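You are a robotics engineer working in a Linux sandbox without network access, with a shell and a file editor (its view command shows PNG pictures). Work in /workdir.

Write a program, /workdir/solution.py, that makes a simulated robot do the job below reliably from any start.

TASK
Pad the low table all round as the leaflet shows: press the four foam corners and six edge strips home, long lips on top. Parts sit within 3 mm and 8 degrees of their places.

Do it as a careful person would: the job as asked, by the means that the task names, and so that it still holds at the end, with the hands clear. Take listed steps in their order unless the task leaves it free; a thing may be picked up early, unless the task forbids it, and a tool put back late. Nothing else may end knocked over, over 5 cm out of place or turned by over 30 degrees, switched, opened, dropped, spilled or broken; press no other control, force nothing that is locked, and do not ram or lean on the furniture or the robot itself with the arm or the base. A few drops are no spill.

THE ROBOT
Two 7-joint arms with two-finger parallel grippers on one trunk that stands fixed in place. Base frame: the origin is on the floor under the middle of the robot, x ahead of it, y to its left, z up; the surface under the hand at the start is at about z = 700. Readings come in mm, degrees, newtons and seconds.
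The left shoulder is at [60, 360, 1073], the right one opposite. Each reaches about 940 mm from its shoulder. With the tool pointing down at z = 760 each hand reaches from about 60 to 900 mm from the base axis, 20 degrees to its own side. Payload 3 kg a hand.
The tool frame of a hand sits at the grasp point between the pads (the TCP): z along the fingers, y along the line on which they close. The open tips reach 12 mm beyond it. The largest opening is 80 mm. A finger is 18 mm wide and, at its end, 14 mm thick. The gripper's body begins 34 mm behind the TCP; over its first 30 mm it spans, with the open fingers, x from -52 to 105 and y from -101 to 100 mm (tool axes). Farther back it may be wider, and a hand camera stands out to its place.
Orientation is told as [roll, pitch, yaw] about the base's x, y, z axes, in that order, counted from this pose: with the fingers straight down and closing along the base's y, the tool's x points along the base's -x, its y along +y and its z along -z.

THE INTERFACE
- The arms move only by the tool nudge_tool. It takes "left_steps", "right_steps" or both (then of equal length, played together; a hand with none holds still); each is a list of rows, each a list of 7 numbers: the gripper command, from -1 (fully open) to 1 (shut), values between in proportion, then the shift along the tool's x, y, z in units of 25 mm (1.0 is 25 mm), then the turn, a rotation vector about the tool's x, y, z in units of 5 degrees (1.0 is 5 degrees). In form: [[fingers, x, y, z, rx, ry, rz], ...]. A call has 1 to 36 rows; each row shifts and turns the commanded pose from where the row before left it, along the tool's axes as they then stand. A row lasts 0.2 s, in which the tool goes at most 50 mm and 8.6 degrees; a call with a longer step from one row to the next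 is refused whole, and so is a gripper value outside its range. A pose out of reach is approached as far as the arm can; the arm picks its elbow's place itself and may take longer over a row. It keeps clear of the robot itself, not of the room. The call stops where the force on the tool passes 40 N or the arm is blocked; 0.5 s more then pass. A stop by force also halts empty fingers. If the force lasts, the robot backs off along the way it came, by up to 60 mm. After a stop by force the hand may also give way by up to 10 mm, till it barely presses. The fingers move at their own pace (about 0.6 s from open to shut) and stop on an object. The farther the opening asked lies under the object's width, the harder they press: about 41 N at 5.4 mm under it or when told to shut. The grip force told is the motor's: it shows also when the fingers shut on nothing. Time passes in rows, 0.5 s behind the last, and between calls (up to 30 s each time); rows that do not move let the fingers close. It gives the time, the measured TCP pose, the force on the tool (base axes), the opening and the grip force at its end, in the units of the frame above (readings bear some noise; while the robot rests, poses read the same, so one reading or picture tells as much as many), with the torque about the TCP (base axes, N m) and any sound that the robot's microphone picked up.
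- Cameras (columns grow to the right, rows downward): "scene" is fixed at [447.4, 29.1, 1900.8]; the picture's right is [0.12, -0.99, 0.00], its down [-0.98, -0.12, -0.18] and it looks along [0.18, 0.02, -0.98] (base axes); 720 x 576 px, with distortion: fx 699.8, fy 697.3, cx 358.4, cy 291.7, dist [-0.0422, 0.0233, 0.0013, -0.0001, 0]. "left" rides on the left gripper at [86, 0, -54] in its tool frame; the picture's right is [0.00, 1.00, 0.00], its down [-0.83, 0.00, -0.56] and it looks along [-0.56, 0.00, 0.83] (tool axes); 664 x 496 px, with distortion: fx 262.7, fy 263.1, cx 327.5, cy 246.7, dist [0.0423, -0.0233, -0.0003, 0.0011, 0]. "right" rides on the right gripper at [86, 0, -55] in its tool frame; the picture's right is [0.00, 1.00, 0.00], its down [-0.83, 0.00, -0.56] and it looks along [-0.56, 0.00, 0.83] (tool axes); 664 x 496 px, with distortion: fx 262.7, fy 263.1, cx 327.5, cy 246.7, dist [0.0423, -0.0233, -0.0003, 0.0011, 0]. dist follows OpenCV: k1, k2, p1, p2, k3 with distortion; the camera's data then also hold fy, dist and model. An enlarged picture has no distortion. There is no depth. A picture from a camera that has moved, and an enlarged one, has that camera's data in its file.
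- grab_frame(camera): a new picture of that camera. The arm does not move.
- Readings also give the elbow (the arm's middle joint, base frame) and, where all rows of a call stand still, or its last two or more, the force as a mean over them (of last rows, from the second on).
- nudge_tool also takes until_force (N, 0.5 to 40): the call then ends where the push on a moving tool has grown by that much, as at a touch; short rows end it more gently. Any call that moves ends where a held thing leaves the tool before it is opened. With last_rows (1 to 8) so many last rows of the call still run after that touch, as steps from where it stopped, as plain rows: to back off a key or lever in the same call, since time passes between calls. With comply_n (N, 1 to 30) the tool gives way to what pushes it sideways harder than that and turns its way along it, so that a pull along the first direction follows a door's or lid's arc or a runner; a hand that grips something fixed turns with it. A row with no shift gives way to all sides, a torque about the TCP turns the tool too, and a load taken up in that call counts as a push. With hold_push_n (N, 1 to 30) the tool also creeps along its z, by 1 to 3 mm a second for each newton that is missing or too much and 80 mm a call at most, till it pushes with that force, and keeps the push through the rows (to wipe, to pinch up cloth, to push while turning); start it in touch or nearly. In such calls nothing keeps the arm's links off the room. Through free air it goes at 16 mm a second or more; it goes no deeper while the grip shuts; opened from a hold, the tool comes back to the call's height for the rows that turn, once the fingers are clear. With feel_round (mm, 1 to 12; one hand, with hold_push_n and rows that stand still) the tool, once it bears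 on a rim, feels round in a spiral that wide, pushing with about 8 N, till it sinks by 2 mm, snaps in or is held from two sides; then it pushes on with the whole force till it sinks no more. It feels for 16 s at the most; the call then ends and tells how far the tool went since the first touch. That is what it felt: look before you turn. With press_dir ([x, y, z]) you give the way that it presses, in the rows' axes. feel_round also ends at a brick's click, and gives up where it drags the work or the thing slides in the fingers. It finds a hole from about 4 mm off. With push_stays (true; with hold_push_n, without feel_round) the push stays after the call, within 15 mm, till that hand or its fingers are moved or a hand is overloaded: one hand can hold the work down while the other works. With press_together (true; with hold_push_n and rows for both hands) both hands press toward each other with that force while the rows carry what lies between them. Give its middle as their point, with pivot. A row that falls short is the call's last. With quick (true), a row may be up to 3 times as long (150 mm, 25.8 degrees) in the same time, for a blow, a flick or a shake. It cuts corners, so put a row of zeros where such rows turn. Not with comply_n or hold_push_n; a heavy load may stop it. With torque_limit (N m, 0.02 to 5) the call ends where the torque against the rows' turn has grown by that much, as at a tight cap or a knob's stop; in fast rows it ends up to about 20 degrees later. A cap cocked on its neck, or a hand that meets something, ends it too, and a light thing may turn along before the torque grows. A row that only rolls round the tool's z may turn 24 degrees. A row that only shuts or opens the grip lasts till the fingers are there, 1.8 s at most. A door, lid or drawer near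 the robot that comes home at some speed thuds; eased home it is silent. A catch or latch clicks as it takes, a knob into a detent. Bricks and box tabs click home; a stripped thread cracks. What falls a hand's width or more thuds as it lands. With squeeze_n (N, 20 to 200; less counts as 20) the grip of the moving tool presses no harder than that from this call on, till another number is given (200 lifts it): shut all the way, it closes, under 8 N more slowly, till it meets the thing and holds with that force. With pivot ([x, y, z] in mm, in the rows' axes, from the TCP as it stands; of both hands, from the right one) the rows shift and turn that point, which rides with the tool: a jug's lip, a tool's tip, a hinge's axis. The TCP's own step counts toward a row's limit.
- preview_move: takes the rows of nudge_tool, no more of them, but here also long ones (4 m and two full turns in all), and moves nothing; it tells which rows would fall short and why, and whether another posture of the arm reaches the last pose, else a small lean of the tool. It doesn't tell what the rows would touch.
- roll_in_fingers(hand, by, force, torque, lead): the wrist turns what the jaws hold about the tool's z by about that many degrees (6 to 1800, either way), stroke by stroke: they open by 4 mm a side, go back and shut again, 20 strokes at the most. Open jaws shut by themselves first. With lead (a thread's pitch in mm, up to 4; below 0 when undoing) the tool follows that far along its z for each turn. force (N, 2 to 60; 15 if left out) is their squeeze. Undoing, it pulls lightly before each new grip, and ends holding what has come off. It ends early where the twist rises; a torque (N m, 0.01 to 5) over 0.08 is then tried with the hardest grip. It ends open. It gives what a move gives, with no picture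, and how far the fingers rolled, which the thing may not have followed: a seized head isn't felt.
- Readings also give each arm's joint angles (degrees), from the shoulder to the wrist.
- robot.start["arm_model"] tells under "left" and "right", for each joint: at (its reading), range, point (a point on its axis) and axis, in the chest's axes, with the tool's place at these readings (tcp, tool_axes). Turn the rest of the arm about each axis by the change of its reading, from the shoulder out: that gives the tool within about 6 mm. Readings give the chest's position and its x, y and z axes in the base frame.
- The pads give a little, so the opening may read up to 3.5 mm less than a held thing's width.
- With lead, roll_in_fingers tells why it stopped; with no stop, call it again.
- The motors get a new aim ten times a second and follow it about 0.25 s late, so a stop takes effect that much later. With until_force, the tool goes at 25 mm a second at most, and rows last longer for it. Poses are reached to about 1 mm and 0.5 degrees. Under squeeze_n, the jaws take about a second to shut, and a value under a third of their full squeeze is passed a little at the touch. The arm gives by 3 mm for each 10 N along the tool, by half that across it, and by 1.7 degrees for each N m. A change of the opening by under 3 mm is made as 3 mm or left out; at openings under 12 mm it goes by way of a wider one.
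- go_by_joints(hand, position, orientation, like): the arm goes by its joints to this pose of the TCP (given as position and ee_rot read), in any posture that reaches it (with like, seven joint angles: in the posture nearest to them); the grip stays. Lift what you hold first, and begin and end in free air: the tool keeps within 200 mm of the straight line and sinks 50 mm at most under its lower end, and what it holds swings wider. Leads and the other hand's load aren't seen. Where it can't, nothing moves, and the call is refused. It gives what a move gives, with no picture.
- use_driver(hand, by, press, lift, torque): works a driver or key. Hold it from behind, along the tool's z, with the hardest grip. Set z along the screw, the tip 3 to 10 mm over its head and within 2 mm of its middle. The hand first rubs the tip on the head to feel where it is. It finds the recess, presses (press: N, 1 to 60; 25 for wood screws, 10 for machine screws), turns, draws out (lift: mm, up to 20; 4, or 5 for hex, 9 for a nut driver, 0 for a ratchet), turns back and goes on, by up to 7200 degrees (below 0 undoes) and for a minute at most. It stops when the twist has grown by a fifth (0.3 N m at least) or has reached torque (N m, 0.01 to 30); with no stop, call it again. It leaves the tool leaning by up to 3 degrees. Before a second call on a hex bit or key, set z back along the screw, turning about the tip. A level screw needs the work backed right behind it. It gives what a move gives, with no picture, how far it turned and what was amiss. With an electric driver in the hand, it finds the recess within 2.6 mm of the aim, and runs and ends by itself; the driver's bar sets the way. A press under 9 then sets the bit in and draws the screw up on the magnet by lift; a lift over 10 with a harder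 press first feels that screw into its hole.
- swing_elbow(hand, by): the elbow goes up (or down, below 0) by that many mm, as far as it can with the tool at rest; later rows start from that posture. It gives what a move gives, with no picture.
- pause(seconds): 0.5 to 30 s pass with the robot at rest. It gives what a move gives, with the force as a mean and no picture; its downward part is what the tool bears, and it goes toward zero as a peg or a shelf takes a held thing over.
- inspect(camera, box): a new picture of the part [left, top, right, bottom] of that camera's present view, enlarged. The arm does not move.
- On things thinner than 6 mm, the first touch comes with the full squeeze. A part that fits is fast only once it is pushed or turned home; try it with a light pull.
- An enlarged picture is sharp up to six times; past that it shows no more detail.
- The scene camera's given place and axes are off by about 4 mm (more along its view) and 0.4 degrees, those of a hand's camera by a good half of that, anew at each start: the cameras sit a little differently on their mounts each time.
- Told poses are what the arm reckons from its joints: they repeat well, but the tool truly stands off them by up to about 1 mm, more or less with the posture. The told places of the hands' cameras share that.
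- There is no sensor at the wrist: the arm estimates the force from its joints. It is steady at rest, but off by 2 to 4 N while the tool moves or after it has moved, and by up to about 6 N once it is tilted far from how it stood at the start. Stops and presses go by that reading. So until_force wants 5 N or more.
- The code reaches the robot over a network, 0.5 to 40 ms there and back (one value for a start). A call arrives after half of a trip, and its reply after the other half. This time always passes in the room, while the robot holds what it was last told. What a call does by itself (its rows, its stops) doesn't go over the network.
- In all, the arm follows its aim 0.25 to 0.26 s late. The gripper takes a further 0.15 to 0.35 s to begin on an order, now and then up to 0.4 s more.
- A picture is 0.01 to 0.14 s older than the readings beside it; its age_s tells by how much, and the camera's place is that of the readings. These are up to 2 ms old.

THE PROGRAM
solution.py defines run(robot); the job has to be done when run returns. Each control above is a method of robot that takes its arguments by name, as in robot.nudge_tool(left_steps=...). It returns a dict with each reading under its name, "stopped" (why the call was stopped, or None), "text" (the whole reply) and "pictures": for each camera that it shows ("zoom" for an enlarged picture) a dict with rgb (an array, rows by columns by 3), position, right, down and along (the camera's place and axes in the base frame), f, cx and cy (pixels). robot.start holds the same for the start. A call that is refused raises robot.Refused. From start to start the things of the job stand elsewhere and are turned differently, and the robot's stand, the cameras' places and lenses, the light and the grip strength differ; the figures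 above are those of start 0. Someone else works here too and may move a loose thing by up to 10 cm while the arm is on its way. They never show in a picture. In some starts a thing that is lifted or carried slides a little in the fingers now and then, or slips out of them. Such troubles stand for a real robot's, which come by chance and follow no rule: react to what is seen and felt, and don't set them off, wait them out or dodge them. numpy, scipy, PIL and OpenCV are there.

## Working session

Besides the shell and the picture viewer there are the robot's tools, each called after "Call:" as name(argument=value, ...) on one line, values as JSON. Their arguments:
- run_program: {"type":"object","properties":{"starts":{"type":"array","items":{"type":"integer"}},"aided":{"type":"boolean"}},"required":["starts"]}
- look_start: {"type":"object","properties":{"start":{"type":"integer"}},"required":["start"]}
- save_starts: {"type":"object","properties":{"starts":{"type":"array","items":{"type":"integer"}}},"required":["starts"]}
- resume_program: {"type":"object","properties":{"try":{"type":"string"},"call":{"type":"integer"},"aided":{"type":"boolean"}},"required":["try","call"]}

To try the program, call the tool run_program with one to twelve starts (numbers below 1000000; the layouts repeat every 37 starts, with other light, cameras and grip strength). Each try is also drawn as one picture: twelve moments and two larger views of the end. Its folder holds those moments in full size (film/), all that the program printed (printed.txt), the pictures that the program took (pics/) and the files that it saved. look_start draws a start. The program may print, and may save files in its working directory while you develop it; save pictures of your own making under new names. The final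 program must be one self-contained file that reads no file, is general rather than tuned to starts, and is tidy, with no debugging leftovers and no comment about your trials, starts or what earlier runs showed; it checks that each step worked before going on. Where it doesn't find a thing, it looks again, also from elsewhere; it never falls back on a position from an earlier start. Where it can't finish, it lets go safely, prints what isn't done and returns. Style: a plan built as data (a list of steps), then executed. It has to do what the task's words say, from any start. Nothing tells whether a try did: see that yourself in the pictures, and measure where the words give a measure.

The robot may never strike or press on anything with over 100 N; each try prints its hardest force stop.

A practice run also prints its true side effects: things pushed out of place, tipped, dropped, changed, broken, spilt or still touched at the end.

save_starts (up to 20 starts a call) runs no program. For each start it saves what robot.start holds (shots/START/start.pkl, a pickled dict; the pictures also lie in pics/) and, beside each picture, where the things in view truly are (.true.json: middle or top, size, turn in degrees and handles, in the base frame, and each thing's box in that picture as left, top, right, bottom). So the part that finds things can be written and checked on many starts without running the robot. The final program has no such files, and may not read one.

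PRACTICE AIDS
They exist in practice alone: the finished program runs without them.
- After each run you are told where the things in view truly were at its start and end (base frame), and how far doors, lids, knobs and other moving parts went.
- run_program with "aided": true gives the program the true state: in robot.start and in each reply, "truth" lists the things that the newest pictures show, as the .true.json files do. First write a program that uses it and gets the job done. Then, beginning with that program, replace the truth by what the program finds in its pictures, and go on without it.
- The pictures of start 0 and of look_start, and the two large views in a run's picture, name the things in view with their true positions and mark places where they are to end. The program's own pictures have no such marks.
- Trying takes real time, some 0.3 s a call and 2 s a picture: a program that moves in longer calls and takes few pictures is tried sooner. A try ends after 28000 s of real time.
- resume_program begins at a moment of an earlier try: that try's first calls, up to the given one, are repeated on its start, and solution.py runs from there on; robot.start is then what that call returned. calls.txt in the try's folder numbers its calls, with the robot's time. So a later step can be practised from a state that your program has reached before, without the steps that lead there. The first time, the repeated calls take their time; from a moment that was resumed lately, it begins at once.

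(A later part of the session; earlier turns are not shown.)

```bash
cd /workdir; cat src/e_sight.py src/ee_search.py src/i_room.py
```

```text
# ---------------------------------------------------------------- seeing

PINK = np.array([0.29, 0.03])  # the foam's log red/green and log green/blue
FINGER = Solid(box_points((-9.5, -0.5, -8), (9.5, 15, 10), 99),
               np.vstack([box_points((-10, 4, -8), (10, 16, -5), 99), box_points((-11, 8, -36), (11, 28, -22), 99)]))
PALM = Solid(box_points((-14, -104, -70), (14, 104, -34), 999))


@dataclass(eq=False)
class Camera:
    """What has been learned about a camera: how its mount is off, and its colour cast."""
    pose: np.ndarray = field(default_factory=shift)
    cast: np.ndarray = field(default_factory=lambda: np.zeros(2))


class View:
    """A picture without distortion, and where the robot was when it was taken."""

    def __init__(self, picture, camera, hands, owner):
        self.camera, self.owner = camera, owner
        self.focal = np.array([picture["f"], picture.get("fy", picture["f"])])
        self.centre = np.array([picture["cx"], picture["cy"]])
        matrix = np.r_[np.c_[np.diag(self.focal), self.centre], [[0, 0, 1]]]
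        self.size = np.array(picture["rgb"].shape[1::-1])
        maps = cv2.initUndistortRectifyMap(matrix, np.array(picture["dist"]), None, matrix, self.size, cv2.CV_32FC1)
        self.rgb = cv2.remap(np.float32(picture["rgb"]), *maps, cv2.INTER_LINEAR, borderMode=cv2.BORDER_REPLICATE)
        self.told = shift(*picture["position"])
        self.told[:3, :3] = Rotation.from_matrix(np.c_[picture["right"], picture["down"], picture["along"]]).as_matrix()
        self.tools = {hand: hand.pose for hand in hands}
        self.openings = {hand: hand.opening for hand in hands}
        self.widths = {hand: hand.opening + 2 + 0.1 * hand.read("gripper_force") for hand in hands}
        self.beads = np.vstack([np.c_[hand.arm.spheres(hand.joints)[0], hand.arm.beads[:, 3]]
                                for hand in hands if hand is not owner])
        self.classify()

    def chroma(self):
        logs = np.log(cv2.GaussianBlur(self.rgb, (0, 0), 0.7) + 4)
        return logs[..., :2] - logs[..., 1:]

    def learn_cast(self):
        """Takes the camera's colour cast from the bright foam in this picture."""
        chroma, bright = self.chroma(), self.rgb[..., 0]
        foam = (chroma[..., 0] - chroma[..., 1] > 0.13) & (chroma[..., 0] > 0.16) & (bright > 70)
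        foam = cv2.erode(np.uint8(foam), np.ones((5, 5))) > 0
        if foam.sum() > 400:
            self.camera.cast = np.median(chroma[foam & (bright > np.median(bright[foam]))], axis=0) - PINK
            self.classify()

    def classify(self):
        """How much each pixel, from 0 to 1, has the foam's and the table's colour."""
        gains = np.float32(np.exp([-self.camera.cast[0], 0, self.camera.cast[1]]))
        red, green, blue = np.moveaxis(cv2.GaussianBlur(self.rgb, (0, 0), 0.8) * gains, 2, 0)
        pink = red - green - 0.8 * np.maximum(green - blue, 0)
        foam = pink[pink > 0.12 * green + 5]
        pink /= 0.8 * np.median(foam) if len(foam) > 200 else 0.2 * green.mean() + 4
        overexposed = self.rgb[..., 0] > 243
        for _ in range(12):
            pink = np.where(overexposed, cv2.dilate(pink, np.ones((5, 5))), pink)
        yellow = np.minimum(green - blue - 0.8 * np.maximum(red - green, 0), 4 * (red - green) + 0.2 * green) / (0.2 * green + 6)
        shaded_yellow = np.minimum(np.log((green + 4) / (blue + 4)) - 0.36, np.log((red + 4) / (green + 4))) / 0.16
        self.colours = {"pink": np.clip(pink, 0, 1), "yellow": np.clip(np.maximum(yellow, shaded_yellow), 0, 1)}

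    @property
    def pose(self):
        return self.told @ self.camera.pose

    def frame_of(self, thing):
        """Where the thing was, in the camera's frame."""
        if thing.carrier in self.tools:
            squash = np.diag([1, min(1, self.widths[thing.carrier] / thing.grip.width), 1, 1])
            return inverse(self.pose) @ self.tools[thing.carrier] @ squash @ thing.pose
        return inverse(self.pose) @ thing.place

    def pixels(self, points):
        """Where points of the camera's frame show."""
        return self.centre + self.focal * points[..., :2] / np.maximum(points[..., 2:], 1)

    def rays(self, pixels):
        return np.c_[(pixels - self.centre) / self.focal, np.ones(len(pixels))]

    def inside(self, pixels, margin=10):
        return ((pixels > margin) & (pixels < self.size - 1 - margin)).all(axis=-1)

    def read(self, image, pixels):
        grid = np.float32(pixels).reshape(len(pixels), -1, 2)
        values = [cv2.remap(image, grid[k:k + 30000], None, cv2.INTER_LINEAR) for k in range(0, len(grid), 30000)]
        return np.concatenate(values).reshape(pixels.shape[:-1] + image.shape[2:])

    def robot_depth(self, rays):
        """How far along each ray the robot itself gets in the way."""
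        centres = apply(inverse(self.pose), self.beads[:, :3])
        along = unit(rays) @ centres.T
        covered = ((centres ** 2).sum(axis=1) - along ** 2 < (self.beads[:, 3] + 8) ** 2) & (along > 0)
        depth = np.where(covered, along - self.beads[:, 3], np.inf).min(axis=1) / np.linalg.norm(rays, axis=1)
        if self.owner:
            tool, half = inverse(self.pose) @ self.tools[self.owner], self.openings[self.owner] / 2
            for solid, frame in ((PALM, tool), (FINGER, tool @ shift(y=half)),
                                 (FINGER, tool @ turn("z", 180) @ shift(y=half))):
                depth = np.minimum(depth, cast(solid, frame, rays)[0])
        return depth

    def render(self, pixels, things):
        """For each pixel: the depth, the number of the thing that shows (-1 for none) and its normal."""
        rays = self.rays(pixels)
        hits = [cast(thing.solid, self.frame_of(thing), rays) for thing in things]
        depths, normals = map(np.array, zip(*hits))
        first, each = depths.argmin(axis=0), np.arange(len(rays))
        return depths[first, each], np.where(np.isfinite(depths[first, each]), first, -1), normals[first, each]

    def outline(self, thing, things):
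        """Points of the thing where its colour should end in this picture, and the way across that edge."""
        frame = self.frame_of(thing)
        edges, outward = thing.solid.outline(np.linalg.inv(frame)[:3, 3])
        marks = np.cumsum(np.linalg.norm(edges[:, 1] - edges[:, 0], axis=1))
        along = np.arange(0.5, marks[-1], 3.0 if thing.kind == "table" else 2.0)
        edge = np.searchsorted(marks, along)
        way = unit(edges[edge, 1] - edges[edge, 0])
        points = edges[edge, 1] - way * (marks[edge] - along)[:, None]
        seen = apply(frame, points)
        pixels = self.pixels(seen)
        across = unit(self.pixels(apply(frame, points + 0.1 * way)) - pixels) @ [[0, 1], [-1, 0]]
        across *= np.sign(((self.pixels(apply(frame, points + 0.1 * outward[edge])) - pixels) * across).sum(axis=1))[:, None]
        keep = np.flatnonzero((seen[:, 2] > 15) & self.inside(pixels, 12))
        keep = keep[np.unique((pixels[keep] // 4) @ (1, 999), return_index=True)[1]]
        if len(keep):
            probes = np.vstack([pixels[keep] + offset * across[keep] for offset in (-3, -0.7, 1, 3.5)])
            depth, shown, _ = self.render(probes, things)
            shown = shown.reshape(4, -1)
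            alike = np.array([other.colour == thing.colour for other in things] + [False])
            front = depth.reshape(4, -1)[2:] > seen[keep, 2] - 15
            free = self.robot_depth(self.rays(probes)).reshape(4, -1) > seen[keep, 2] + 25
            keep = keep[(shown[:2] == things.index(thing)).all(axis=0) & ~alike[shown[2:]].any(axis=0)
                        & front.all(axis=0) & free.all(axis=0)]
        return points[keep], across[keep]

    def find_edges(self, pixels, across, colour, reach):
        """How far across each pixel the colour really ends, and whether it was found to end."""
        steps = np.arange(-reach - 3, reach + 4)
        line = self.read(self.colours[colour], pixels[:, None] + steps[:, None] * across[:, None])
        sums = line[:, :-2] + line[:, 1:-1] + line[:, 2:]
        fall = (sums[:, :-4] - sums[:, 4:]) / 3
        best = (fall * np.exp(-0.5 * (steps[3:-3] / (1.5 * reach)) ** 2)).argmax(axis=1)
        offset = steps[3:-3][best].astype(float)
        fall, before = fall[np.arange(len(best)), best], sums[np.arange(len(best)), best] / 3
        found = (fall > np.maximum(0.5 * before, 0.25)) & self.inside(pixels + offset[:, None] * across)
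        for span in (3.0, 2.0):
            fine = offset[:, None] + np.linspace(-span, span, 13)
            line = self.read(self.rgb, pixels[:, None] + fine[..., None] * across[:, None]) ** 1.6
            change = (np.diff(line, axis=1) ** 2).sum(axis=2) + 1e-6
            offset = (change * (fine[:, 1:] + fine[:, :-1]) / 2).sum(axis=1) / change.sum(axis=1)
        return offset, found


def cast(solid, frame, rays):
    back = np.linalg.inv(frame)
    depth, normals = solid.hit(back[:3, 3], rays @ back[:3, :3].T)
    return depth, normals @ frame[:3, :3].T


def pixel_slope(view, seen, across):
    """How many pixels each point goes across its edge for a millimetre along each of the camera's axes."""
    slope = across * view.focal / seen[:, 2:]
    return np.c_[slope, -(slope * seen[:, :2]).sum(axis=1) / seen[:, 2]]


def match_edges(view, thing, things, reach, focus):
    """Points of the thing's outline, for each the line in the picture on which it should lie, and how much it counts."""
    points, across = view.outline(thing, things)
    if not len(points):
        return points, across, np.zeros(0), np.zeros(0), 0
    pixels = view.pixels(apply(view.frame_of(thing), points))
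    offset, found = view.find_edges(pixels, across, thing.colour, reach)
    counts = np.ones(len(points))
    if focus is not None:
        counts /= 1 + (np.linalg.norm(apply(thing.place, points) - focus, axis=1) / 115) ** 4
    return points[found], across[found], ((pixels * across).sum(axis=1) + offset)[found], counts[found], counts.sum()


def fit(doubts, views, things, reaches=(12, 6, 3, 2), focus=None):
    """Moves things and camera mounts until the outlines lie on the pictures' edges, above all near the focus.

    doubts gives, for each that may move, how far it may be off along and about its own axes.
    Returns the share of the outlines that then fit, and how many points that are.
    """
    free = list(doubts)
    first = [item.pose for item in free]
    weights = np.concatenate([1 / np.r_[doubt[:3], np.radians(doubt[3:])] for doubt in doubts.values()])
    moving = [thing for thing in things if thing.colour and (thing in doubts or thing.carrier in doubts)]
    for reach in reaches:
        edges = [(view, thing, *match_edges(view, thing, things, reach, focus)) for view in views for thing in moving]
        for _ in range(3):
            rows = [np.diag(weights)]
            errors = [weights * np.concatenate([untwist(inverse(a) @ item.pose) for a, item in zip(first, free)])]
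            good = 0
            for view, thing, points, across, lines, counts, _ in edges:
                seen = apply(view.frame_of(thing), points)
                error = (view.pixels(seen) * across).sum(axis=1) - lines
                slope = pixel_slope(view, seen, across)
                row = np.zeros((len(points), len(weights)))
                for k, item in enumerate(free):
                    if item in (thing, thing.carrier, view.camera):
                        frame, sign = (shift(), -1) if item is view.camera else (view.frame_of(item), 1)
                        local = sign * slope @ frame[:3, :3]
                        row[:, 6 * k:6 * k + 6] = np.c_[local, np.cross(apply(inverse(frame), seen), local)]
                trust = 0.5 * counts / np.sqrt(1 + (3 * error / reach) ** 2)
                rows.append(row * trust[:, None])
                errors.append(error * trust)
                good += counts @ (np.abs(error) < np.maximum(1.2, 0.7 * view.focal[0] / seen[:, 2]))
            step = np.linalg.lstsq(np.vstack(rows), -np.concatenate(errors), rcond=None)[0]
            for k, item in enumerate(free):
                item.pose = item.pose @ twist(step[6 * k:6 * k + 6])
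    return good / max(sum(each[-1] for each in edges), 1), int(good)


# Straight pieces of the outline of a wide open finger, on the face that the camera sees (tool y, z).
FINGER_OUTLINE = [((44.0, 9.2), (52.5, 9.2)), ((54.5, 7.0), (54.5, -4.5)), ((56.8, -8.4), (66.0, -21.4))]


def align_camera(view):
    """Finds where a hand's camera sits from the open fingers against the table's top; tells whether they fit."""
    ends = np.array([[(9.0, side * y, z) for y, z in line] for line in FINGER_OUTLINE for side in (1, -1)])
    points = np.linspace(ends[:, 0], ends[:, 1], 10).reshape(-1, 3)
    inward = np.cross(np.tile(unit(ends[:, 1] - ends[:, 0]), (10, 1)), (1, 0, 0)) * np.sign(points[:, 1:2])
    for reach in (18, 18, 8, 3, 2):
        tool = inverse(view.pose) @ view.tools[view.owner]
        seen = apply(tool, points)
        pixels = view.pixels(seen)
        along = unit(view.pixels(apply(tool, points + 0.1 * np.cross(inward, (1, 0, 0)))) - pixels)
        across = along @ [[0, 1], [-1, 0]]
        across *= np.sign(((view.pixels(apply(tool, points + 0.1 * inward)) - pixels) * across).sum(axis=1))[:, None]
        offset, found = view.find_edges(pixels, across, "yellow", reach)
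        slope = pixel_slope(view, seen, across)
        step = least_squares(lambda x: np.r_[(slope @ x + offset)[found], x / 20], np.zeros(3), loss="soft_l1").x
        view.camera.pose = view.camera.pose @ shift(*step)
    return (found & (np.abs(offset) < 1)).mean() > 0.7


# ---------------------------------------------------------------- searching

CELL = 4.0
CELLS = np.stack(np.meshgrid(np.arange(220, 1040, CELL), np.arange(-680, 760, CELL), indexing="ij"), axis=-1)


def from_above(views, colour, level, things):
    """A map of a level plane: 1 where the pictures show the colour, -1 where they do not, 0 where it is hidden."""
    cells = np.c_[CELLS.reshape(-1, 2), np.full(CELLS[..., 0].size, level)]
    votes, voters = np.zeros(len(cells)), np.zeros(len(cells))
    for view in views:
        seen = apply(inverse(view.pose), cells)
        pixels = view.pixels(seen)
        shown = np.flatnonzero(view.inside(pixels) & (seen[:, 2] > 50))
        shown = shown[view.robot_depth(view.rays(pixels[shown])) > seen[shown, 2]]
        if things:
            shown = shown[view.render(pixels[shown], things)[0] > seen[shown, 2] + 20]
        weight = 1 / seen[shown, 2] ** 2
        votes[shown] += weight * (2 * view.read(view.colours[colour], pixels[shown]) - 1)
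        voters[shown] += weight
    return np.float32(votes / np.maximum(voters, 1e-12)).reshape(CELLS.shape[:2])


def matches(chart, solid, level):
    """The places on the map where the solid's outline from above fits, the best first."""
    size = int(np.linalg.norm(solid.high) / CELL) + 7
    cells = CELL * np.mgrid[-size:size + 1, -size:size + 1].reshape(2, -1).T
    yaws = np.arange(0, 360, 240 / size)
    scores = []
    for yaw in yaws:
        depth = cast(solid, shift(z=1e4) @ turn("z", yaw), np.c_[cells / 1e4, np.ones(len(cells))])[0]
        inside = np.float32(np.isfinite(depth)).reshape(2 * size + 1, -1)
        around = cv2.dilate(inside, np.ones((11, 11))) - cv2.dilate(inside, np.ones((5, 5)))
        scores.append(cv2.filter2D(chart, -1, 0.6 * inside / inside.sum() - 0.4 * around / around.sum()))
    yaws, scores = yaws[np.argmax(scores, axis=0)], np.max(scores, axis=0)
    while scores.max() > 0.4:
        spot = np.unravel_index(scores.argmax(), scores.shape)
        yield shift(*CELLS[spot], level) @ turn("z", yaws[spot])
        scores[np.linalg.norm(CELLS - CELLS[spot], axis=2) < 32] = 0


# ---------------------------------------------------------------- what the robot knows of the room

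BENCH = 700.0
WANTED = {"strip": 6, "corner": 4}


class Room:
    def __init__(self, body):
        self.body = body
        self.cameras = {hand: Camera() for hand in body.hands}
        self.table = None
        self.guards = []
        self.fixtures = []

    @property
    def things(self):
        return [self.table, Thing("legs", shift(), self.table), *self.fixtures, *self.guards] if self.table else []

    def carried_by(self, carrier):
        return [guard for guard in self.guards if guard.carrier is carrier]

    def missing(self, kind):
        return WANTED[kind] - sum(guard.kind == kind for guard in self.guards)

    def on_top(self, pose):
        x, y, z = apply(inverse(self.table.pose), pose[:3, 3])
        return abs(x) < TOP_SIZE[0] / 2 and abs(y) < TOP_SIZE[1] / 2 and z > 0

    def look(self, hand):
        picture = self.body.call("grab_frame", camera=hand.name)["pictures"][hand.name]
        return View(picture, self.cameras[hand], self.body.hands, hand)

    def refit(self, thing, views, doubt, reaches=(12, 6, 3, 2), focus=None):
        """Corrects the thing's pose by the pictures; leaves it and tells so if they do not show it there."""
        before = thing.pose
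        share, count = fit({thing: doubt}, views, self.things, reaches, focus)
        if share < 0.5 or count < 20:
            thing.pose = before
            return False
        return True

    def find_table(self, views):
        known = self.table is not None
        self.table = self.table or Thing("table", shift(z=BENCH + TABLE_HEIGHT))
        if known and self.refit(self.table, views, (10, 10, 5, 3, 3, 5), (20, 10, 5, 3, 2)):
            return True
        before = self.table.pose
        chart = from_above(views, "yellow", before[2, 3], [])
        for pose in itertools.islice(matches(chart, self.table.solid, before[2, 3]), 3):
            self.table.pose = pose @ turn("z", 180 * (pose[:3, 0] @ before[:3, 0] < 0))
            if self.refit(self.table, views, (30, 30, 20, 8, 8, 8), (25, 12, 6, 3, 2)):
                return True
        self.table.pose = before
        self.table = self.table if known else None
        return False

    def find_guards(self, views):
        """Looks for the missing guards round the table's feet and on its top."""
        top = self.table.pose[2, 3] + TOP_SIZE[2] / 2
        for ground, kind in itertools.product((top - TABLE_HEIGHT + 4, top), WANTED):
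            if self.missing(kind):
                chart = from_above(views, "pink", ground + FOAM / 2, self.things)
                for pose in matches(chart, SOLIDS[kind], ground + FOAM / 2):
                    if self.missing(kind) and (ground < top or self.on_top(pose)):
                        found = self.identify(kind, pose, views)
                        self.guards += [guard for _, guard in sorted(found, key=lambda each: -each[0] - 0.25 * each[1].upright)[:1]]

    def identify(self, kind, pose, views, instead_of=None):
        """Tries each way of lying at this place; returns the guards that fit and how well, the best first."""
        others = [thing for thing in self.things if thing is not instead_of]
        level = shift(*pose[:3, 3]) @ turn("z", heading(pose[:, 1]) - 90)
        found = []
        for roll, yaw in itertools.product(ROLLS[kind], (0, 180)):
            guard = Thing(kind, level @ turn("z", yaw) @ turn("y", roll))
            share, count = fit({guard: (12, 12, 12, 4, 4, 12)}, views, others + [guard], (8, 4, 2))
            alone = room_for(spread_over(guard.pose, 0.7 * guard.solid.points), [each for each in others if each in self.guards])[0] > 0
            if share > 0.62 and count >= 25 and alone:
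                found.append((share, guard))
        return sorted(found, key=lambda each: -each[0])

    def turn_strips_alike(self):
        """From afar a strip hardly shows where it is open; until a closer look it counts as lying like most."""
        strips = [guard for guard in self.guards if guard.kind == "strip"]
        mouths = sum(strip.pose[:3, 0] for strip in strips)
        for strip in strips:
            strip.pose = strip.pose @ turn("z", 180 * (strip.pose[:3, 0] @ mouths < 0))

    def keep_off_leaflet(self):
        """The leaflet leans back from just behind the guards, between their two groups."""
        x, y, z = np.array([guard.pose[:3, 3] for guard in self.guards]).T
        self.fixtures = [Thing("leaflet", shift(x.max() + 80, (y.min() + y.max()) / 2, np.median(z) - FOAM / 2))]
```

```bash
cd /workdir; cat src/g_grips.py src/f_routes.py
```

```text
# ---------------------------------------------------------------- grips and seats

BEST_LEAN = {"strip": 22, "corner": 10}
SQUEEZE = {"strip": 19.0, "corner": 27.0}  # how far the fingers squash the foam
ROLLS = {"strip": (0, 64, -86, -170), "corner": (0, 180)}  # the ways in which a guard can lie, upright first


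@dataclass(eq=False)
class Grip:
    pose: np.ndarray  # of the tool, in the guard's frame
    width: float
    cost: float

    @property
    def opening(self):
        return min(80.0, self.width + 14)


def leg_frame(leg):
    """The frame of a corner's leg, with x towards its end."""
    return shift(CORNER_TIP) @ turn("z", 45 * leg) @ shift(y=-20 * leg)


def grip_along_x(kind, frame, lean, rake, flip, tip=None):
    """A grip from above in this frame of the guard; the hand leans against x and is raked sideways.

    The finger on the x side ends at the height tip; without one, the fingers reach almost to the ground.
    """
    across, _, backward = turn("y", -lean)[:3, :3].T
    points = apply(inverse(frame), SOLIDS[kind].points)
    back, front = (points @ across).min(), (points @ across).max()
    tool = turn("y", -lean) @ turn("x", -rake * flip) @ turn("z", 90 * flip) @ FINGERS_DOWN
    tool = shift(*across * (back + front) / 2) @ tool
    if tip is None:
        rise = points[:, 2].min() + 5 - apply(tool, finger_shell(front - back + 14))[:, 2].min()
    else:
        fingers = apply(tool, finger_shell(front - back - 6.5))
        rise = tip - fingers[fingers @ across > (back + front) / 2, 2].min()
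    return frame @ shift(*backward * rise / backward[2]) @ tool, front - back


def grips_on(kind):
    """Grips in which a guard can be pushed home: the finger on the open side stays over the table's top.

    A strip is taken across, a corner between the end of one leg and the back of the other.
    The hand leans outwards, so that the pads face each other through the foam.
    """
    if kind == "strip":
        options = itertools.product((15, 20, 26), (-15, 0, 15, 30), (1, -1), [0])
    else:
        options = itertools.product((9, 12), (-10, 0, 15, 30), (1, -1), (1, -1))
    for lean, rake, flip, leg in options:
        frame, tip, poorly_seen = (leg_frame(leg), 7.0, flip != leg) if leg else (shift(), 6.3, 0.5 * (rake > 0))
        cost = (rake / 30) ** 2 + ((lean - BEST_LEAN[kind]) / 7) ** 2 + poorly_seen
        yield Grip(*grip_along_x(kind, frame, lean, rake, flip, tip), cost)


def holds_on(kind):
    """Grips that only serve to lift a guard which has tipped over or lies in a tight place."""
    if kind == "strip":
        frames = [shift(y=along) @ turn("y", -roll) for roll in ROLLS[kind] for along in (0, -44, 44)]
    else:
        frames = [leg_frame(leg) @ turn("x", roll) for roll in ROLLS[kind] for leg in (1, -1)]
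    for frame, lean, rake, flip in itertools.product(frames, (-14, 0, 14), (-15, 0, 15, 30, 45), (1, -1)):
        tip = -5.0 if frame[2, 2] > 0.9 else None
        yield Grip(*grip_along_x(kind, frame, lean, rake, flip, tip), (rake / 40) ** 2 + (lean / 25) ** 2)


GRIPS = {kind: list(grips_on(kind)) for kind in ROLLS}
HOLDS = {kind: list(holds_on(kind)) for kind in ROLLS}


def finger_gap(guard):
    """How far the fingers that hold a guard stay over the table's top when the guard is at its seat."""
    points = apply(inverse(guard.pose), finger_shell(guard.grip.width))
    if guard.kind == "strip":
        over_top = points[:, 0] > SECTION[1][3][0]
    else:
        over_top = points[:, 0] - np.abs(points[:, 1]) > CORNER_TIP + 15
    return points[over_top, 2].min(initial=FOAM) - TOP_SIZE[2] / 2


def slid(guard):
    """Whether a guard has sunk or tipped in the fingers so far that it should be taken anew."""
    step = untwist(guard.grip.pose @ guard.pose)
    return step[2] < -4 or np.degrees(np.linalg.norm(step[3:5])) > 10 or finger_gap(guard) < -2.5


@dataclass(eq=False)
class Block:
    pose: np.ndarray  # of the tool, in the table's frame
    outward: np.ndarray
    opening: float
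    cost: float

    def at(self, table, out=0.0, up=0.0):
        return table.pose @ shift(*out * self.outward + up * UP) @ self.pose


@dataclass(eq=False)
class Seat:
    name: str
    kind: str
    pose: np.ndarray  # of the guard, in the table's frame
    leeway: float = 0.0  # how far along the edge the guard is set off its place, away from a single neighbour
    earlier: list = None
    blocks: list = None

    def at(self, table, out=0.0, up=0.0):
        return table.pose @ self.pose @ shift(-out, 0, up)


def table_with(table, seats):
    """The table and its legs, with guards on these seats."""
    return [table, Thing("legs", shift(), table), *(Thing(seat.kind, seat.pose, table) for seat in seats)]


def blocks_behind(kind, place, things):
    """Ways to set the fingers just behind the edge, or astride the corner, at a guard's place on the table."""
    if kind == "corner":
        options = itertools.product([30], [0], range(-24, 37, 12), [0], (0, 180))
    else:
        options = [*itertools.product([50], (0, -35, 35), (-20, -5, 10, 25), [0], (0, 180)),
                   *itertools.product([0], [0], [10], range(-30, 31, 15), (90, -90))]
    blocks = []
    for opening, aside, lean, rake, yaw in options:
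        finger = [(x, opening / 2 + y, z) for x in (-9, 9) for z in range(-20, 13) for y in (0, max(14, 9.2 - 0.8 * z))]
        fingers = np.array([finger, np.multiply(finger, (1, -1, 1))])
        pose = place @ shift(-60, aside, -1) @ turn("y", -lean) @ turn("x", rake) @ turn("z", yaw) @ FINGERS_DOWN
        for _ in range(8):
            room = room_for(apply(pose, fingers), things) - 1.2
            pose = shift(*room.min() * place[:3, 0]) @ pose
        if room.max() < 1 or not opening:
            cost = (lean / 30) ** 2 + (rake / 35) ** 2 + (aside / 45) ** 2 + 0.4 * (not opening)
            blocks.append(Block(pose, -place[:3, 0], opening, cost))
    return blocks


def leaflet():
    """The seats in the leaflet's order."""
    x, y = TOP_SIZE[:2] / 2 - 6.0
    inset = -CORNER_TIP / np.sqrt(2) - FOAM / 2
    ends = (("one", 1), ("the other", -1))

    def corners(title, side):
        return [Seat(f"{name} corner of the {title} long side", "corner",
                     shift(end * (x - inset), side * (y - inset)) @ turn("z", heading((-end, -side))))
                for name, end in ends]

    def long_strips(title, side):
        return [Seat(f"{name} strip of the {title} long side", "strip",
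                     shift(end * (STRIP_LENGTH / 2 + 0.4), side * y) @ turn("z", -90 * side), -1.5 * side * (end > 0))
                for name, end in ends]

    short_strips = [Seat(f"the strip of {name} short side", "strip", shift(end * x) @ turn("z", 90 + 90 * end))
                    for name, end in ends]
    seats = (corners("first", -1) + long_strips("first", -1) + corners("second", 1) + short_strips
             + long_strips("second", 1))
    for number, seat in enumerate(seats):
        seat.earlier = seats[:number]
        across = turn("z", 180) @ seat.pose
        if seat.kind == "strip":
            across = seat.pose @ shift(-2 * seat.pose[:3, 3] @ seat.pose[:3, 0]) @ turn("z", 180)
        seat.blocks = blocks_behind(seat.kind, across, table_with(Thing("table", shift()), seat.earlier))
    return seats


# ---------------------------------------------------------------- keeping clear

def spread_over(poses, points):
    """The points of a frame at each of its poses."""
    poses = np.asarray(poses).reshape(-1, 4, 4)
    return np.einsum("nij,pj->npi", poses[:, :3, :3], points) + poses[:, None, :3, 3]


def apply_each(poses, point):
    return spread_over(poses, [point])[:, 0]


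def room_for(points, things, radii=0.0):
    """For each row of points, the least distance to any of the things."""
    room = np.full(len(points), 1e3)
    for thing in things:
        room = np.minimum(room, (thing.solid.distance(apply(inverse(thing.place), points)) - radii).min(axis=1))
    return room


def room_for_arm(arm, poses, joints, things):
    """The least distance of the gripper's body and of the arm's links from the things."""
    links = arm.beads[:, 3] > 45
    return np.minimum(room_for(spread_over(poses, HAND_SHELL), things),
                      room_for(arm.spheres(joints)[:, links], things, arm.beads[links, 3]))


def room_between(arm, joints, other, other_joints):
    """The least distance between two arms, for each pair of their postures."""
    theirs = other.spheres(other_joints)
    radii = arm.beads[:, 3, None] + np.tile(other.beads[:, 3], len(theirs))
    return np.array([(cdist(mine, theirs.reshape(-1, 3)) - radii).min(axis=0).reshape(len(theirs), -1).min(axis=1)
                     for mine in arm.spheres(joints)])


def swing(start, goal, long_way):
    """Poses from start to goal, turning about the upright either way round."""
    first, last = heading(start[:3, 1]), heading(goal[:3, 1])
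    yaw = wrap(last - first)
    yaw -= 360 * np.sign(yaw) * long_way
    unturned = shift(*goal[:3, 3]) @ turn("z", -yaw) @ shift(*-goal[:3, 3]) @ goal
    length, angle = gap(start, unturned)
    count = int(np.ceil(max(length / 40, (abs(yaw) + angle) / 8, 1)))
    way = [between(start, unturned, (k + 1) / count) for k in range(count)]
    for k, pose in enumerate(way):
        pose[:3, :3] = turn("z", yaw * (k + 1) / count)[:3, :3] @ pose[:3, :3]
    return way


def follow(arm, way, joints):
    """The postures along a way, or None where the arm cannot follow it."""
    postures = []
    for pose in way:
        joints, there = arm.solve(pose, joints, rounds=6, elbow_up=0)
        if not there[0] or arm.slack(joints)[0] < 3:
            return None
        postures.append(joints[0])
    return np.array(postures)


def routes(arm, start, goal, cruise):
    """Ways up from the start, across and down to the goal, the plainest first."""
    side = arm.points[0] * (1, 0.9, 1) + (430, 0, 0)
    for extra, detour in ((0, False), (-40, False), (90, False), (0, True), (200, False), (120, True)):
        up, over = (raised(pose, max(cruise + extra - pose[2, 3], 0)) for pose in (start, goal))
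        for long_way in (False, True):
            across = swing(up, over, long_way)
            if detour:
                middle = across[len(across) // 2]
                middle = shift(*(side - middle[:3, 3]) * (1, 1, 0)) @ middle
                across = swing(up, middle, False) + swing(middle, over, False)
            yield divide([start, up], 35, 8) + across + divide([over, goal], 35, 8)


def plan_route(hand, goal, cruise, things):
    """A way to the goal that keeps the arm and its load off the things and the other arm, or None."""
    other = hand.body.other(hand)
    held = [thing for thing in things if thing.carrier is hand]
    others = [thing for thing in things if thing.carrier is not hand]
    load = np.vstack([finger_shell(hand.asked)] + [apply(thing.pose, thing.solid.points) for thing in held])
    for way in routes(hand.arm, hand.pose, goal, cruise):
        poses = [hand.pose] + way
        joints = follow(hand.arm, poses, hand.joints)
        if joints is not None:
            rooms = (room_between(hand.arm, joints, other.arm, other.joints)[:, 0],
                     room_for_arm(hand.arm, poses, joints, others), room_for(spread_over(poses, load), others))
            if all(room.min() > min(20, room[0] - 4, room[-1] - 4) for room in rooms) and rooms[0][-1] > 8:
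                return way
    return None
```

```bash
cd /workdir; cat src/h_choices.py; cat t38.py; cat br.sh
```

```text
# ---------------------------------------------------------------- choosing

OUTSIDE = {"strip": 40.0, "corner": 34.0}  # how far from its seat a guard comes down to the table's height
HOVER = 80.0
STAND_OFF = 110.0  # how far from a guard the hand waits that is to take it over
OUT_OF_QUESTION = 1e3
RELAY = 4.0  # what it costs to stand a guard on the table's top on the way and take it anew
NEAREST_FOOT = 365.0  # no foot of the table is set down nearer to the robot, where the bench ends


def ease(hand, poses, things, opening=None):
    """Postures for these tool poses, and how awkward or tight each is."""
    poses = np.asarray(poses).reshape(-1, 4, 4)
    joints, cost = np.zeros((len(poses), 7)), np.full(len(poses), np.inf)
    near = np.linalg.norm(apply_each(poses, (0, 0, -207)) - hand.arm.points[0], axis=1) < 830
    if near.any():
        joints[near], cost[near] = hand.arm.reach(poses[near])
    near = np.isfinite(cost)
    if near.any():
        room = room_for_arm(hand.arm, poses[near], joints[near], things)
        if opening is not None:
            room = np.minimum(room, 10 + room_for(spread_over(poses[near], finger_shell(opening)), things))
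        cost[near] += np.where(room < 5, np.inf, (np.maximum(16 - room, 0) / 10) ** 2)
    return joints, cost


def backdrop_poses(hand, table):
    """Tool poses in which the hand's camera sees the open fingers against the table's top, the easiest first."""
    options = list(itertools.product((-60, 0, 60), (-30, 0, 30), range(-90, 91, 15), (28, 12)))
    poses = np.array([shift(*apply(table.pose, (x, y, 0))) @ turn("z", yaw) @ turn("y", pitch) @ FINGERS_DOWN
                      @ shift(68, 0, -43) for x, y, yaw, pitch in options])
    rims = [(0, y, z) for y in (-70, 70) for z in (-22, 14)]
    eyes, rims = np.split(spread_over(inverse(table.pose) @ poses, [(86, 0, -54), *rims]), [1], axis=1)
    behind = eyes + (rims - eyes) * eyes[..., 2:] / (eyes - rims)[..., 2:]
    beyond = np.maximum(np.abs(behind[..., :2]) - TOP_SIZE[:2] / 2, 0).sum(axis=(1, 2))
    cost = ease(hand, poses, [table], 80)[1] + (beyond / 40) ** 2
    cost += [(np.hypot(x, y) / 300) ** 2 + (yaw / 300) ** 2 for x, y, yaw, _ in options]
    return [poses[k] for k in np.argsort(cost) if np.isfinite(cost[k])]


def rate_blocks(hand, blocks, postures, table, things):
    """For each posture of the other arm, how hard it is for this hand to take up each of the blocks."""
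    poses = [block.at(table, *stop) for stop in ((0, 0), (8, HOVER)) for block in blocks]
    joints, cost = ease(hand, poses, things)
    usable = np.tile(np.isfinite(cost).reshape(2, -1).all(axis=0), 2)
    room = np.zeros((len(postures), len(cost)))
    if usable.any():
        room[:, usable] = room_between(hand.body.other(hand).arm, postures, hand.arm, joints[usable])
    cost = cost + np.where(room < 14, np.inf, (np.maximum(65 - room, 0) / 28) ** 2)
    return cost.reshape(len(postures), 2, -1).max(axis=1) + [block.cost for block in blocks]


def rate_seat(hand, seat, table, others, blocked=True):
    """For each grip, how hard it is to bring a guard to this seat while the other hand backs the table up."""
    stops = [seat.at(table, *stop) for stop in ((0, 0), (OUTSIDE[seat.kind], 0), (OUTSIDE[seat.kind], HOVER))]
    poses = [stop @ grip.pose for stop in stops for grip in GRIPS[seat.kind]]
    things = table_with(table, seat.earlier) + others
    joints, cost = ease(hand, poses, things)
    cost = cost.reshape(len(stops), -1).max(axis=0)
    usable = np.flatnonzero(np.isfinite(cost))
    if blocked and len(usable):
        postures = joints.reshape(len(stops), -1, 7)[::2, usable].reshape(-1, 7)
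        blocks = rate_blocks(hand.body.other(hand), seat.blocks, postures, table, things).reshape(2, len(usable), -1)
        cost[usable] += blocks.max(axis=0).min(axis=1) / 2
    return cost


def rate_pick(hand, guard, things, grips=None):
    """For each grip, how hard it is to take this guard from where it lies."""
    grips = grips or GRIPS[guard.kind]
    things = [thing for thing in things if thing is not guard]
    lifted = spread_over([raised(guard.pose, height) for height in range(50, 160, 10)], guard.solid.points)
    tools = guard.pose @ np.array([grip.pose for grip in grips])
    usable = (tools[:, 2, 2] < -0.65) & (room_for(lifted, things).min() > 6)
    cost = np.where(usable, [grip.cost for grip in grips], np.inf)
    if usable.any():
        poses = [raised(tool, height) for tool in tools[usable] for height in (0, 45, 90, 135)]
        opening = np.median([grip.opening for grip, use in zip(grips, usable) if use])
        cost[usable] += ease(hand, poses, things + [floor_under(guard)], opening)[1].reshape(-1, 4).max(axis=1)
    return cost


def spots_on(table, kind):
    """Poses in which a guard stands upright on the table's top; a strip lies along the slope, where it cannot roll."""
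    yaws = (90, -90, 60, -60, 120, -120) if kind == "strip" else range(0, 360, 45)
    return [table.pose @ shift(x, 0, (TOP_SIZE[2] + FOAM) / 2) @ turn("z", yaw) for x in (0, -75, 75) for yaw in yaws]


def rate_spots(hand, spots, kind, tool, things):
    """How hard it is to set a guard down at each spot, with the tool at this pose on it."""
    taken = room_for(spread_over(spots, SOLIDS[kind].points), [thing for thing in things if thing.colour == "pink"]) < 25
    poses = [raised(spot @ tool, height) for spot in spots for height in (0, 60)]
    return ease(hand, poses, things)[1].reshape(-1, 2).max(axis=1) + np.where(taken, np.inf, 0)


def rate_onward(hands, spots, seat, table, others, things):
    """For each spot, how hard it is to take a guard from there to the seat."""
    at_seat = {hand: rate_seat(hand, seat, table, others) for hand in hands}
    at_seat = {hand: cost for hand, cost in at_seat.items() if np.isfinite(cost).any()}
    return np.array([min([(cost + rate_pick(hand, Thing(seat.kind, spot), things)).min() for hand, cost in at_seat.items()]
                         + [OUT_OF_QUESTION]) for spot in spots])


def plan_handover(giver, hold, kind, table, things):
    """How the other hand can take a guard from the giver: the cost, the guard's pose over the table and the grip."""
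    taker, opening = giver.body.other(giver), hold.opening
    shape = Solid(*HAND_PIECES, *finger_pieces(opening), *finger_pieces(hold.width - SQUEEZE[kind]))
    options = []
    for grip in GRIPS[kind] + [each for each in HOLDS[kind] if each.pose[2, 2] < -0.8]:
        approach = [inverse(hold.pose) @ grip.pose @ shift(z=-back) for back in (0, 20, 45)]
        room = shape.distance(spread_over(approach, np.vstack([HAND_SHELL, finger_shell(grip.opening)]))).min()
        if room > 5:
            apart = (grip.pose - hold.pose)[:3, 2] * giver.arm.side
            across = twist(np.r_[0, 0, 0, Rotation.align_vectors([(0, 1, 0)], [apart])[0].as_rotvec()])
            options += [(grip.cost / 2 + (max(15 - room, 0) / 8) ** 2,
                         shift(540, 0, table.pose[2, 3] + 190) @ turn("z", yaw) @ turn("y", pitch) @ across, grip)
                        for yaw in (0, -25, 25) for pitch in range(0, 360, 30)]
    if not options:
        return np.inf, None, None
    cost, meetings, grips = map(np.array, zip(*options))
    tools = meetings @ np.array([grip.pose for grip in grips])
    giving, giver_cost = ease(giver, meetings @ hold.pose, things)
    waiting, taker_cost = ease(taker, tools @ shift(z=-STAND_OFF), things)
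    cost = cost + giver_cost + np.maximum(taker_cost, ease(taker, tools, things)[1])
    for k in np.argsort(cost):
        if np.isinf(cost[k]) or room_between(giver.arm, giving[k], taker.arm, waiting[k])[0, 0] > 15:
            return cost[k], meetings[k], grips[k]
    return np.inf, None, None


def best_hold(hands, guard, table, things):
    """The hand and the hold with which a guard can best be lifted and then stood on the table, or None."""
    holds, others = HOLDS[guard.kind], [thing for thing in things if thing is not guard]
    options = [(cost, hand, hold) for hand in hands
               for cost, hold in zip(rate_pick(hand, guard, things, holds), holds) if np.isfinite(cost)]
    best = np.inf, None
    for cost, hand, hold in sorted(options, key=lambda each: each[0]):
        if cost > best[0] - 1.5:
            break
        onward = rate_spots(hand, spots_on(table, guard.kind), guard.kind, hold.pose, others).min()
        if np.isinf(onward):
            onward = plan_handover(hand, hold, guard.kind, table, others)[0]
        best = min(best, (cost + onward, (hand, hold)), key=lambda each: each[0])
    return best[1]


def floor_under(guard):
    return Thing("floor", shift(z=apply(guard.pose, guard.solid.points)[:, 2].min()))


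def share_out(hands, seats, guards, table, others, picks):
    """Gives each seat a guard, a hand and a grip so that all go as easily as may be, above all the first.

    picks(seat, hand, guard) rates the grips on a guard.  Returns for each seat the cost, the hand, the guard,
    the grip and whether the guard has to be set down on the way.
    """
    options = {}
    nothing = (OUT_OF_QUESTION, None, None, None, False)
    for seat in seats:
        direct = {hand: rate_seat(hand, seat, table, others) for hand in hands}
        relayed = RELAY + min(cost.min() for cost in direct.values())
        for hand, guard in itertools.product(hands, guards):
            if guard.kind == seat.kind:
                cost = np.minimum(direct[hand], relayed) + picks(seat, hand, guard)
                best = cost.argmin()
                if cost[best] < options.get((seat, guard), nothing)[0]:
                    options[seat, guard] = cost[best], hand, guard, GRIPS[guard.kind][best], direct[hand][best] > relayed
    costs = np.reshape([options.get((seat, guard), nothing)[0] for seat in seats for guard in guards], (len(seats), -1))
    costs[0] -= OUT_OF_QUESTION * (costs[0] < OUT_OF_QUESTION)
    given = dict(zip(*linear_sum_assignment(costs)))
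    return [options.get((seat, guards[given[k]]), nothing) if k in given else nothing for k, seat in enumerate(seats)]


def bearing_poses(table, filled):
    """Poses of the left and the right hand in which the table's top rests between their slanted fingers."""
    quarter = max(range(4), key=lambda k: (table @ turn("z", 90 * k))[1, 0])
    fingers = np.array([(0, -42, 0), (0, 42, 0)])
    for half_turn in (0, 180):
        side = turn("z", 90 * quarter + half_turn) @ shift(TOP_SIZE[quarter % 2] / 2)
        padded = room_for(apply(side, fingers)[:, None], [Thing(seat.kind, seat.pose) for seat in filled]) < 8
        rims = fingers + np.where(padded[:, None], (8.5, 0, -9.6), (-3.5, 0, -TOP_SIZE[2] / 2))
        rim = twist(np.r_[rims.mean(axis=0), np.cross((0, 1, 0), unit(rims[1] - rims[0]))])
        yield table @ side @ rim @ turn("y", 25) @ turn("z", 180) @ FINGERS_DOWN @ shift(9, 0, 2)


def moved(pose, by, yaw):
    return shift(*(pose[:3, 3] + by)) @ turn("z", yaw) @ shift(*-pose[:3, 3]) @ pose


def out_of_place(pose, home):
    return np.linalg.norm((pose - home)[:2, 3]) > 45 or abs(wrap(heading(pose[:, 0]) - heading(home[:, 0]))) > 27


def rate_all_picks(hands, guard, things):
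    """rate_pick for both hands; where no grip fits but a hold does, every grip is to be had at a price."""
    costs = {(hand, guard): rate_pick(hand, guard, things) for hand in hands}
    if np.isinf(list(costs.values())).all():
        price = RELAY + min(rate_pick(hand, guard, things, HOLDS[guard.kind]).min() for hand in hands)
        costs = {pair: np.full(len(cost), price) for pair, cost in costs.items()}
    return costs


def best_work_place(hands, seats, guards, table, fixtures, asides):
    """The pose nearest to the table's own in which these seats and the guards are within easy reach."""
    def bother(move):
        length, yaw = np.hypot(*move[:2]), move[2]
        return 0.3 * any(move) + 0.4 * (length > 45) + (length / 250) ** 2 + (yaw / 70) ** 2

    moves = itertools.product((0, -35, -65, -95, -125, -155, 45), {0, *asides}, (0, 12, -12, 23, -23))
    best = np.inf, table.pose
    for move in sorted(moves, key=bother):
        if bother(move) >= best[0]:
            break
        there = Thing("table", moved(table.pose, (*move[:2], 0), move[2]))
        things = table_with(there, seats[-1].earlier) + fixtures
        total = bother(move)
        if any(move):
            crowded = any(room_for(spread_over(guard.pose, guard.solid.points), things)[0] < 25 for guard in guards)
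            if crowded or apply(there.pose, SOLIDS["legs"].points)[:, 0].min() < NEAREST_FOOT:
                continue
            total += sum(ease(hand, pose, fixtures)[1][0] / 4 for hand, pose in zip(hands, bearing_poses(there.pose, [])))
        far = max((seat for seat in seats if seat.kind == "strip"), key=lambda seat: seat.at(there)[0, 3])
        if total + min(rate_seat(hand, far, there, fixtures, blocked=False).min() for hand in hands) - 0.9 >= best[0]:
            continue
        picks = {pair: cost for guard in guards for pair, cost in rate_all_picks(hands, guard, things).items()}
        costs = [cost for cost, *_ in share_out(hands, seats, guards, there, fixtures, lambda _, *pair: picks[pair])]
        total += np.linalg.norm(np.clip(np.subtract(costs, 1.0), 0, 20))
        best = min(best, (total, there.pose), key=lambda each: each[0])
    return best[1]
from off import *
import sys,re
np.set_printoptions(precision=1,suppress=True,linewidth=200)
seats=leaflet()
def true_rel(r):
    T=r['things']; tb=T[0][1]; tr=r['reading']['truth']; foam=[np.array(t['centre']) for t in tr if 'foam' in t['name']]
    held=[t for t in T if t[2] in('left','right')]
    if not held: return None
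    k,p,c,w=held[0]; b.reading={**b.reading,**r['reading']}; place={h.name:h for h in b.hands}[c].pose@p
    g=min(foam,key=lambda f:np.linalg.norm(f-place[:3,3]))
    seat=min([s for s in seats if s.kind==k],key=lambda s:np.linalg.norm((tb@s.pose)[:3,3]-g))
    A,B,W=[],[],[]
    for t in T[2:]:
        if t[2]=='table':
            q=(tb@t[1])[:3,3]; f=min(foam,key=lambda f:np.linalg.norm(f-q))
            if np.linalg.norm(f-q)<28 and f is not g: A.append(q);B.append(f)
    t=[t for t in tr if 'table' in t['name']]
    if t and len(A)<3: A.append(apply(tb,(0,0,-67.2)));B.append(np.array(t[0]['centre']))
    A,B=np.array(A),np.array(B); c0=tb[:3,3]
    x=least_squares(lambda x:np.r_[(apply(shift(*c0)@twist(x)@shift(*-c0),A)-B).ravel(),x[3:]*20],np.zeros(6)).x
    S=shift(*c0)@twist(x)@shift(*-c0)@tb@seat.pose
    return seat.name[-40:],len(A),apply(inverse(S),g),show6(inverse(S)@place)[3:]
for run in sys.argv[1:]:
    R=Rec('runs/'+run); b=R.b
    for l in open(f'runs/{run}/log.txt'):
        m=re.search(r'#(\d+) push_home (\w+)',l)
        if m:
            n=int(m.group(1)); pre=max(k for k in R.R if k<n); a=true_rel(R.R[pre])
            if a is None: continue
            out=[run[9:],n,m.group(2)[0],a[0][:9],a[1],'pre',a[2],a[3]]
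            if n+1 in R.R and m.group(2)=='False': z=true_rel(R.R[n+1]); out+=['post',z[1],z[2],z[3]] if z else []
            print(*out)
#!/bin/bash
# brief log of a run: br.sh dir
grep -v " fit \| park \|rest_on_top\| both \|TROUBLE in [^p]\|heard: snap" $1/log.txt | sed 's/  */ /g;s/the commanded pose.*\(\[[^]]*\] \[[^]]*\] \[[^]]*\]\)$/\1/;s/the force on the tool changed by as much as was asked/touch/;s/ of the / /' | cut -c1-${W:-230}
```

```bash
cd /workdir; python3 t38.py 035_start23 035_start29 035_start36 035_start2 035_start10 035_start17 2>&1 | cut -c1-170 | sed 's/  */ /g'
```

```text
23 74 T one corne 1 pre [-22.5 0.4 3.1] [-0. -0.2 0.2]
23 139 T the other 2 pre [-22.8 2.3 4.5] [0.3 0.3 0.5]
23 203 T one strip 3 pre [-17. 0.8 2.1] [ 0. -0.2 0.8]
23 266 T the other 3 pre [-19. 0.2 1.1] [0.1 0.3 0.3]
23 334 T one corne 4 pre [-21. 1.4 5.9] [ 0.1 -0.4 0.2]
23 404 T the other 5 pre [-18.9 -0.1 4.4] [-0.1 1.2 -0.9]
23 482 F the strip 6 pre [-19.5 0.1 1.8] [ 0.6 -0.6 1. ] post 6 [-6.1 -0.9 1. ] [0.5 0.2 0.7]
23 560 T the strip 7 pre [-18.7 0.9 3.8] [-0.7 0.1 0. ]
23 648 F one strip 8 pre [-18.7 -2.3 2.6] [ 0.5 -0.1 0.4] post 8 [ 0.5 -2.9 -0.4] [ 0.6 -0.2 0.4]
23 743 F one strip 8 pre [-19.4 -2.8 1.7] [ 0.7 -0.1 0.3] post 8 [ 0.9 -4.4 -0.5] [-0.2 0.3 0.1]
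23 840 F one strip 8 pre [-17.5 -3.5 2.5] [ 0.4 -0.4 0.6] post 8 [ 0.3 -5.2 0.7] [ 0.5 -0. 0.3]
23 936 F one strip 7 pre [-21.3 -4.6 8.3] [0.4 0.8 0.1] post 7 [-0.2 -5.9 -0. ] [-0.1 1.2 0.6]
23 1008 T one strip 7 pre [-17.8 -1.4 1.9] [-0.1 0.2 0. ]
23 1070 T the other 9 pre [-18.3 0.9 2.7] [-0.1 -0.2 0.4]
29 78 T one corne 1 pre [-23.2 -0.7 1.4] [-0.1 0.2 -0.1]
29 145 T the other 2 pre [-21.9 -1.2 -0.3] [-1.5 -0.2 0.9]
29 206 T one strip 3 pre [-18.4 1.2 3.1] [0.1 0.3 0. ]
29 272 T the other 3 pre [-18.1 -0.1 2.7] [-0.1 -0.7 0.3]
29 368 F one corne 4 pre [-22.9 -1.1 6.5] [-0.3 0.4 0.5] post 4 [-3.7 -4.6 4.8] [-0.6 0.5 1.7]
29 452 F one corne 4 pre [-22.9 -0.5 6.4] [-0.3 0.3 -0. ] post 4 [-8.7 -9.2 5. ] [-0.9 0.9 1.9]
29 541 F one corne 4 pre [-22.8 -1.9 5.4] [-0.3 0.7 0.9] post 4 [-12.2 -13.4 7.2] [-0.6 0.7 2.7]
29 604 T one corne 4 pre [-21.4 2.2 4. ] [-0.3 0.3 0.3]
29 660 T the other 5 pre [-26.2 1.7 4.1] [-0.1 0.2 -0.1]
29 725 T the strip 6 pre [-18.9 -0.6 1.8] [-0.1 0. 0.3]
29 792 T the strip 7 pre [-18.2 0.7 4. ] [-0.7 0.3 -0.3]
29 874 F one strip 8 pre [-19.1 -3. 4. ] [ 0.9 -0. 0.8] post 8 [ 0.6 -2.8 0.2] [0.7 0.2 1. ]
29 960 F one strip 8 pre [-19.8 -2.4 3. ] [ 1. -0. 0.4] post 8 [ 0.4 -2.5 0.3] [ 0.2 -0.6 1. ]
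29 1045 F one strip 8 pre [-18.9 -3.2 3.9] [ 0.8 -0.1 0.4] post 8 [ 1. -3.4 0.1] [ 0.9 -0.1 0.7]
36 83 T one corne 1 pre [-23.6 -0.8 1.4] [-0. -0.1 0.1]
36 163 T the other 2 pre [-21.8 0.6 1.8] [-0.7 -0. 0.1]
36 247 F one strip 3 pre [-17.7 0.3 1.1] [-0. 0.1 -0.2] post 3 [0.2 3.2 0.8] [-0.6 1.4 -0.2]
2 85 T one corne 1 pre [-20.9 0. 2.5] [ 0.1 -0.3 0.4]
2 146 T the other 2 pre [-21.1 1.8 5.4] [ 0.1 0. -0.1]
2 225 F one strip 3 pre [-17.9 1. 3.1] [-0.4 -0.1 0.3] post 3 [-6.7 0.4 1.1] [0.6 2.1 0.4]
2 316 F one strip 3 pre [-17.1 1. 2.2] [-0.4 0.3 0.2] post 3 [-6. 0.8 1.1] [0.3 0.9 0.5]
2 379 T one strip 3 pre [-17.7 0.8 2.2] [-0.1 0.2 -0.3]
2 447 T the other 3 pre [-18.6 -1. 2.8] [0.1 0. 0.3]
2 508 T one corne 4 pre [-21.5 1.7 5.1] [ 0.3 -0.3 0.2]
2 573 T the other 5 pre [-21.5 0.7 2.8] [-0.5 0.1 0.4]
2 649 T the strip 6 pre [-18.2 0.5 1.6] [ 0.2 -0.3 0.3]
2 713 T the strip 7 pre [-18.6 0.8 1.9] [-0.6 0.1 -0.5]
2 799 F one strip 8 pre [-18.3 -1.7 2.6] [ 0.4 0.4 -0. ] post 8 [ 0.6 -2.4 -0.4] [0.8 0.6 0.7]
2 877 T one strip 8 pre [-18.3 -0.4 2.6] [ 0.1 -0.1 -0.2]
2 944 T the other 9 pre [-17.1 0.6 1.6] [ 0.1 -0.4 0.4]
10 80 T one corne 1 pre [-21.5 -0.3 0.7] [0.2 0.1 0.1]
10 142 T the other 2 pre [-23.2 1.1 3.8] [-0.9 -0.1 -0.3]
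10 231 T one strip 3 pre [-17.4 0.6 3.1] [0.4 0.2 0. ]
10 313 F the other 3 pre [-18.1 -1. 2.6] [ 0.1 -0.1 -0.4] post 3 [-2. -1.1 0.7] [ 0. 1.1 -0.5]
10 386 T one corne 4 pre [-22.4 -0.5 4. ] [ 0.3 0. -0.3]
10 462 F the other 5 pre [-22.7 -1.2 5. ] [ 0.2 0.5 -0.1] post 5 [-13.2 -8.6 -0.1] [-0. -0.2 0.1]
10 540 T the other 5 pre [-22.5 -1. 4. ] [ 0.6 -0.1 -0.2]
10 617 T the strip 6 pre [-17.8 0.6 3.5] [-0.1 0. -0.3]
10 675 T the strip 7 pre [-18.2 -0.2 1.6] [-0.5 -0.3 -0.1]
10 737 T one strip 8 pre [-20.7 1.6 2.8] [-0.1 -0. 0.4]
10 821 T the other 9 pre [-15.8 -1.2 1.8] [ 0.3 -0.2 -0.2]
17 69 T one corne 1 pre [-23.2 0.2 0.1] [ 0.1 -0. -0.1]
17 151 T the other 2 pre [-21.9 0.5 1.3] [-0.4 -0.5 0. ]
17 234 T one strip 3 pre [-18.1 -0.2 2. ] [-0.2 -0.2 -0.2]
17 298 T the other 3 pre [-18.1 1.5 2.8] [-0.1 -0.2 -0.2]
17 356 T one corne 4 pre [-22. -0.5 3.4] [ 0.3 0.4 -0. ]
17 429 T the other 5 pre [-22.1 0.6 2.9] [-1. 0.2 0.3]
17 492 T the strip 6 pre [-18.5 -0.8 3.4] [ 0.1 -0.2 0.9]
17 554 T the strip 7 pre [-18.2 -1. 2.6] [-0.2 0.2 -0.1]
17 616 T one strip 8 pre [-17.6 -0.5 2. ] [-0.1 -0.3 0. ]
17 669 T the other 9 pre [-17.6 -0.2 1.7] [-0.2 -0.4 0.1]
```

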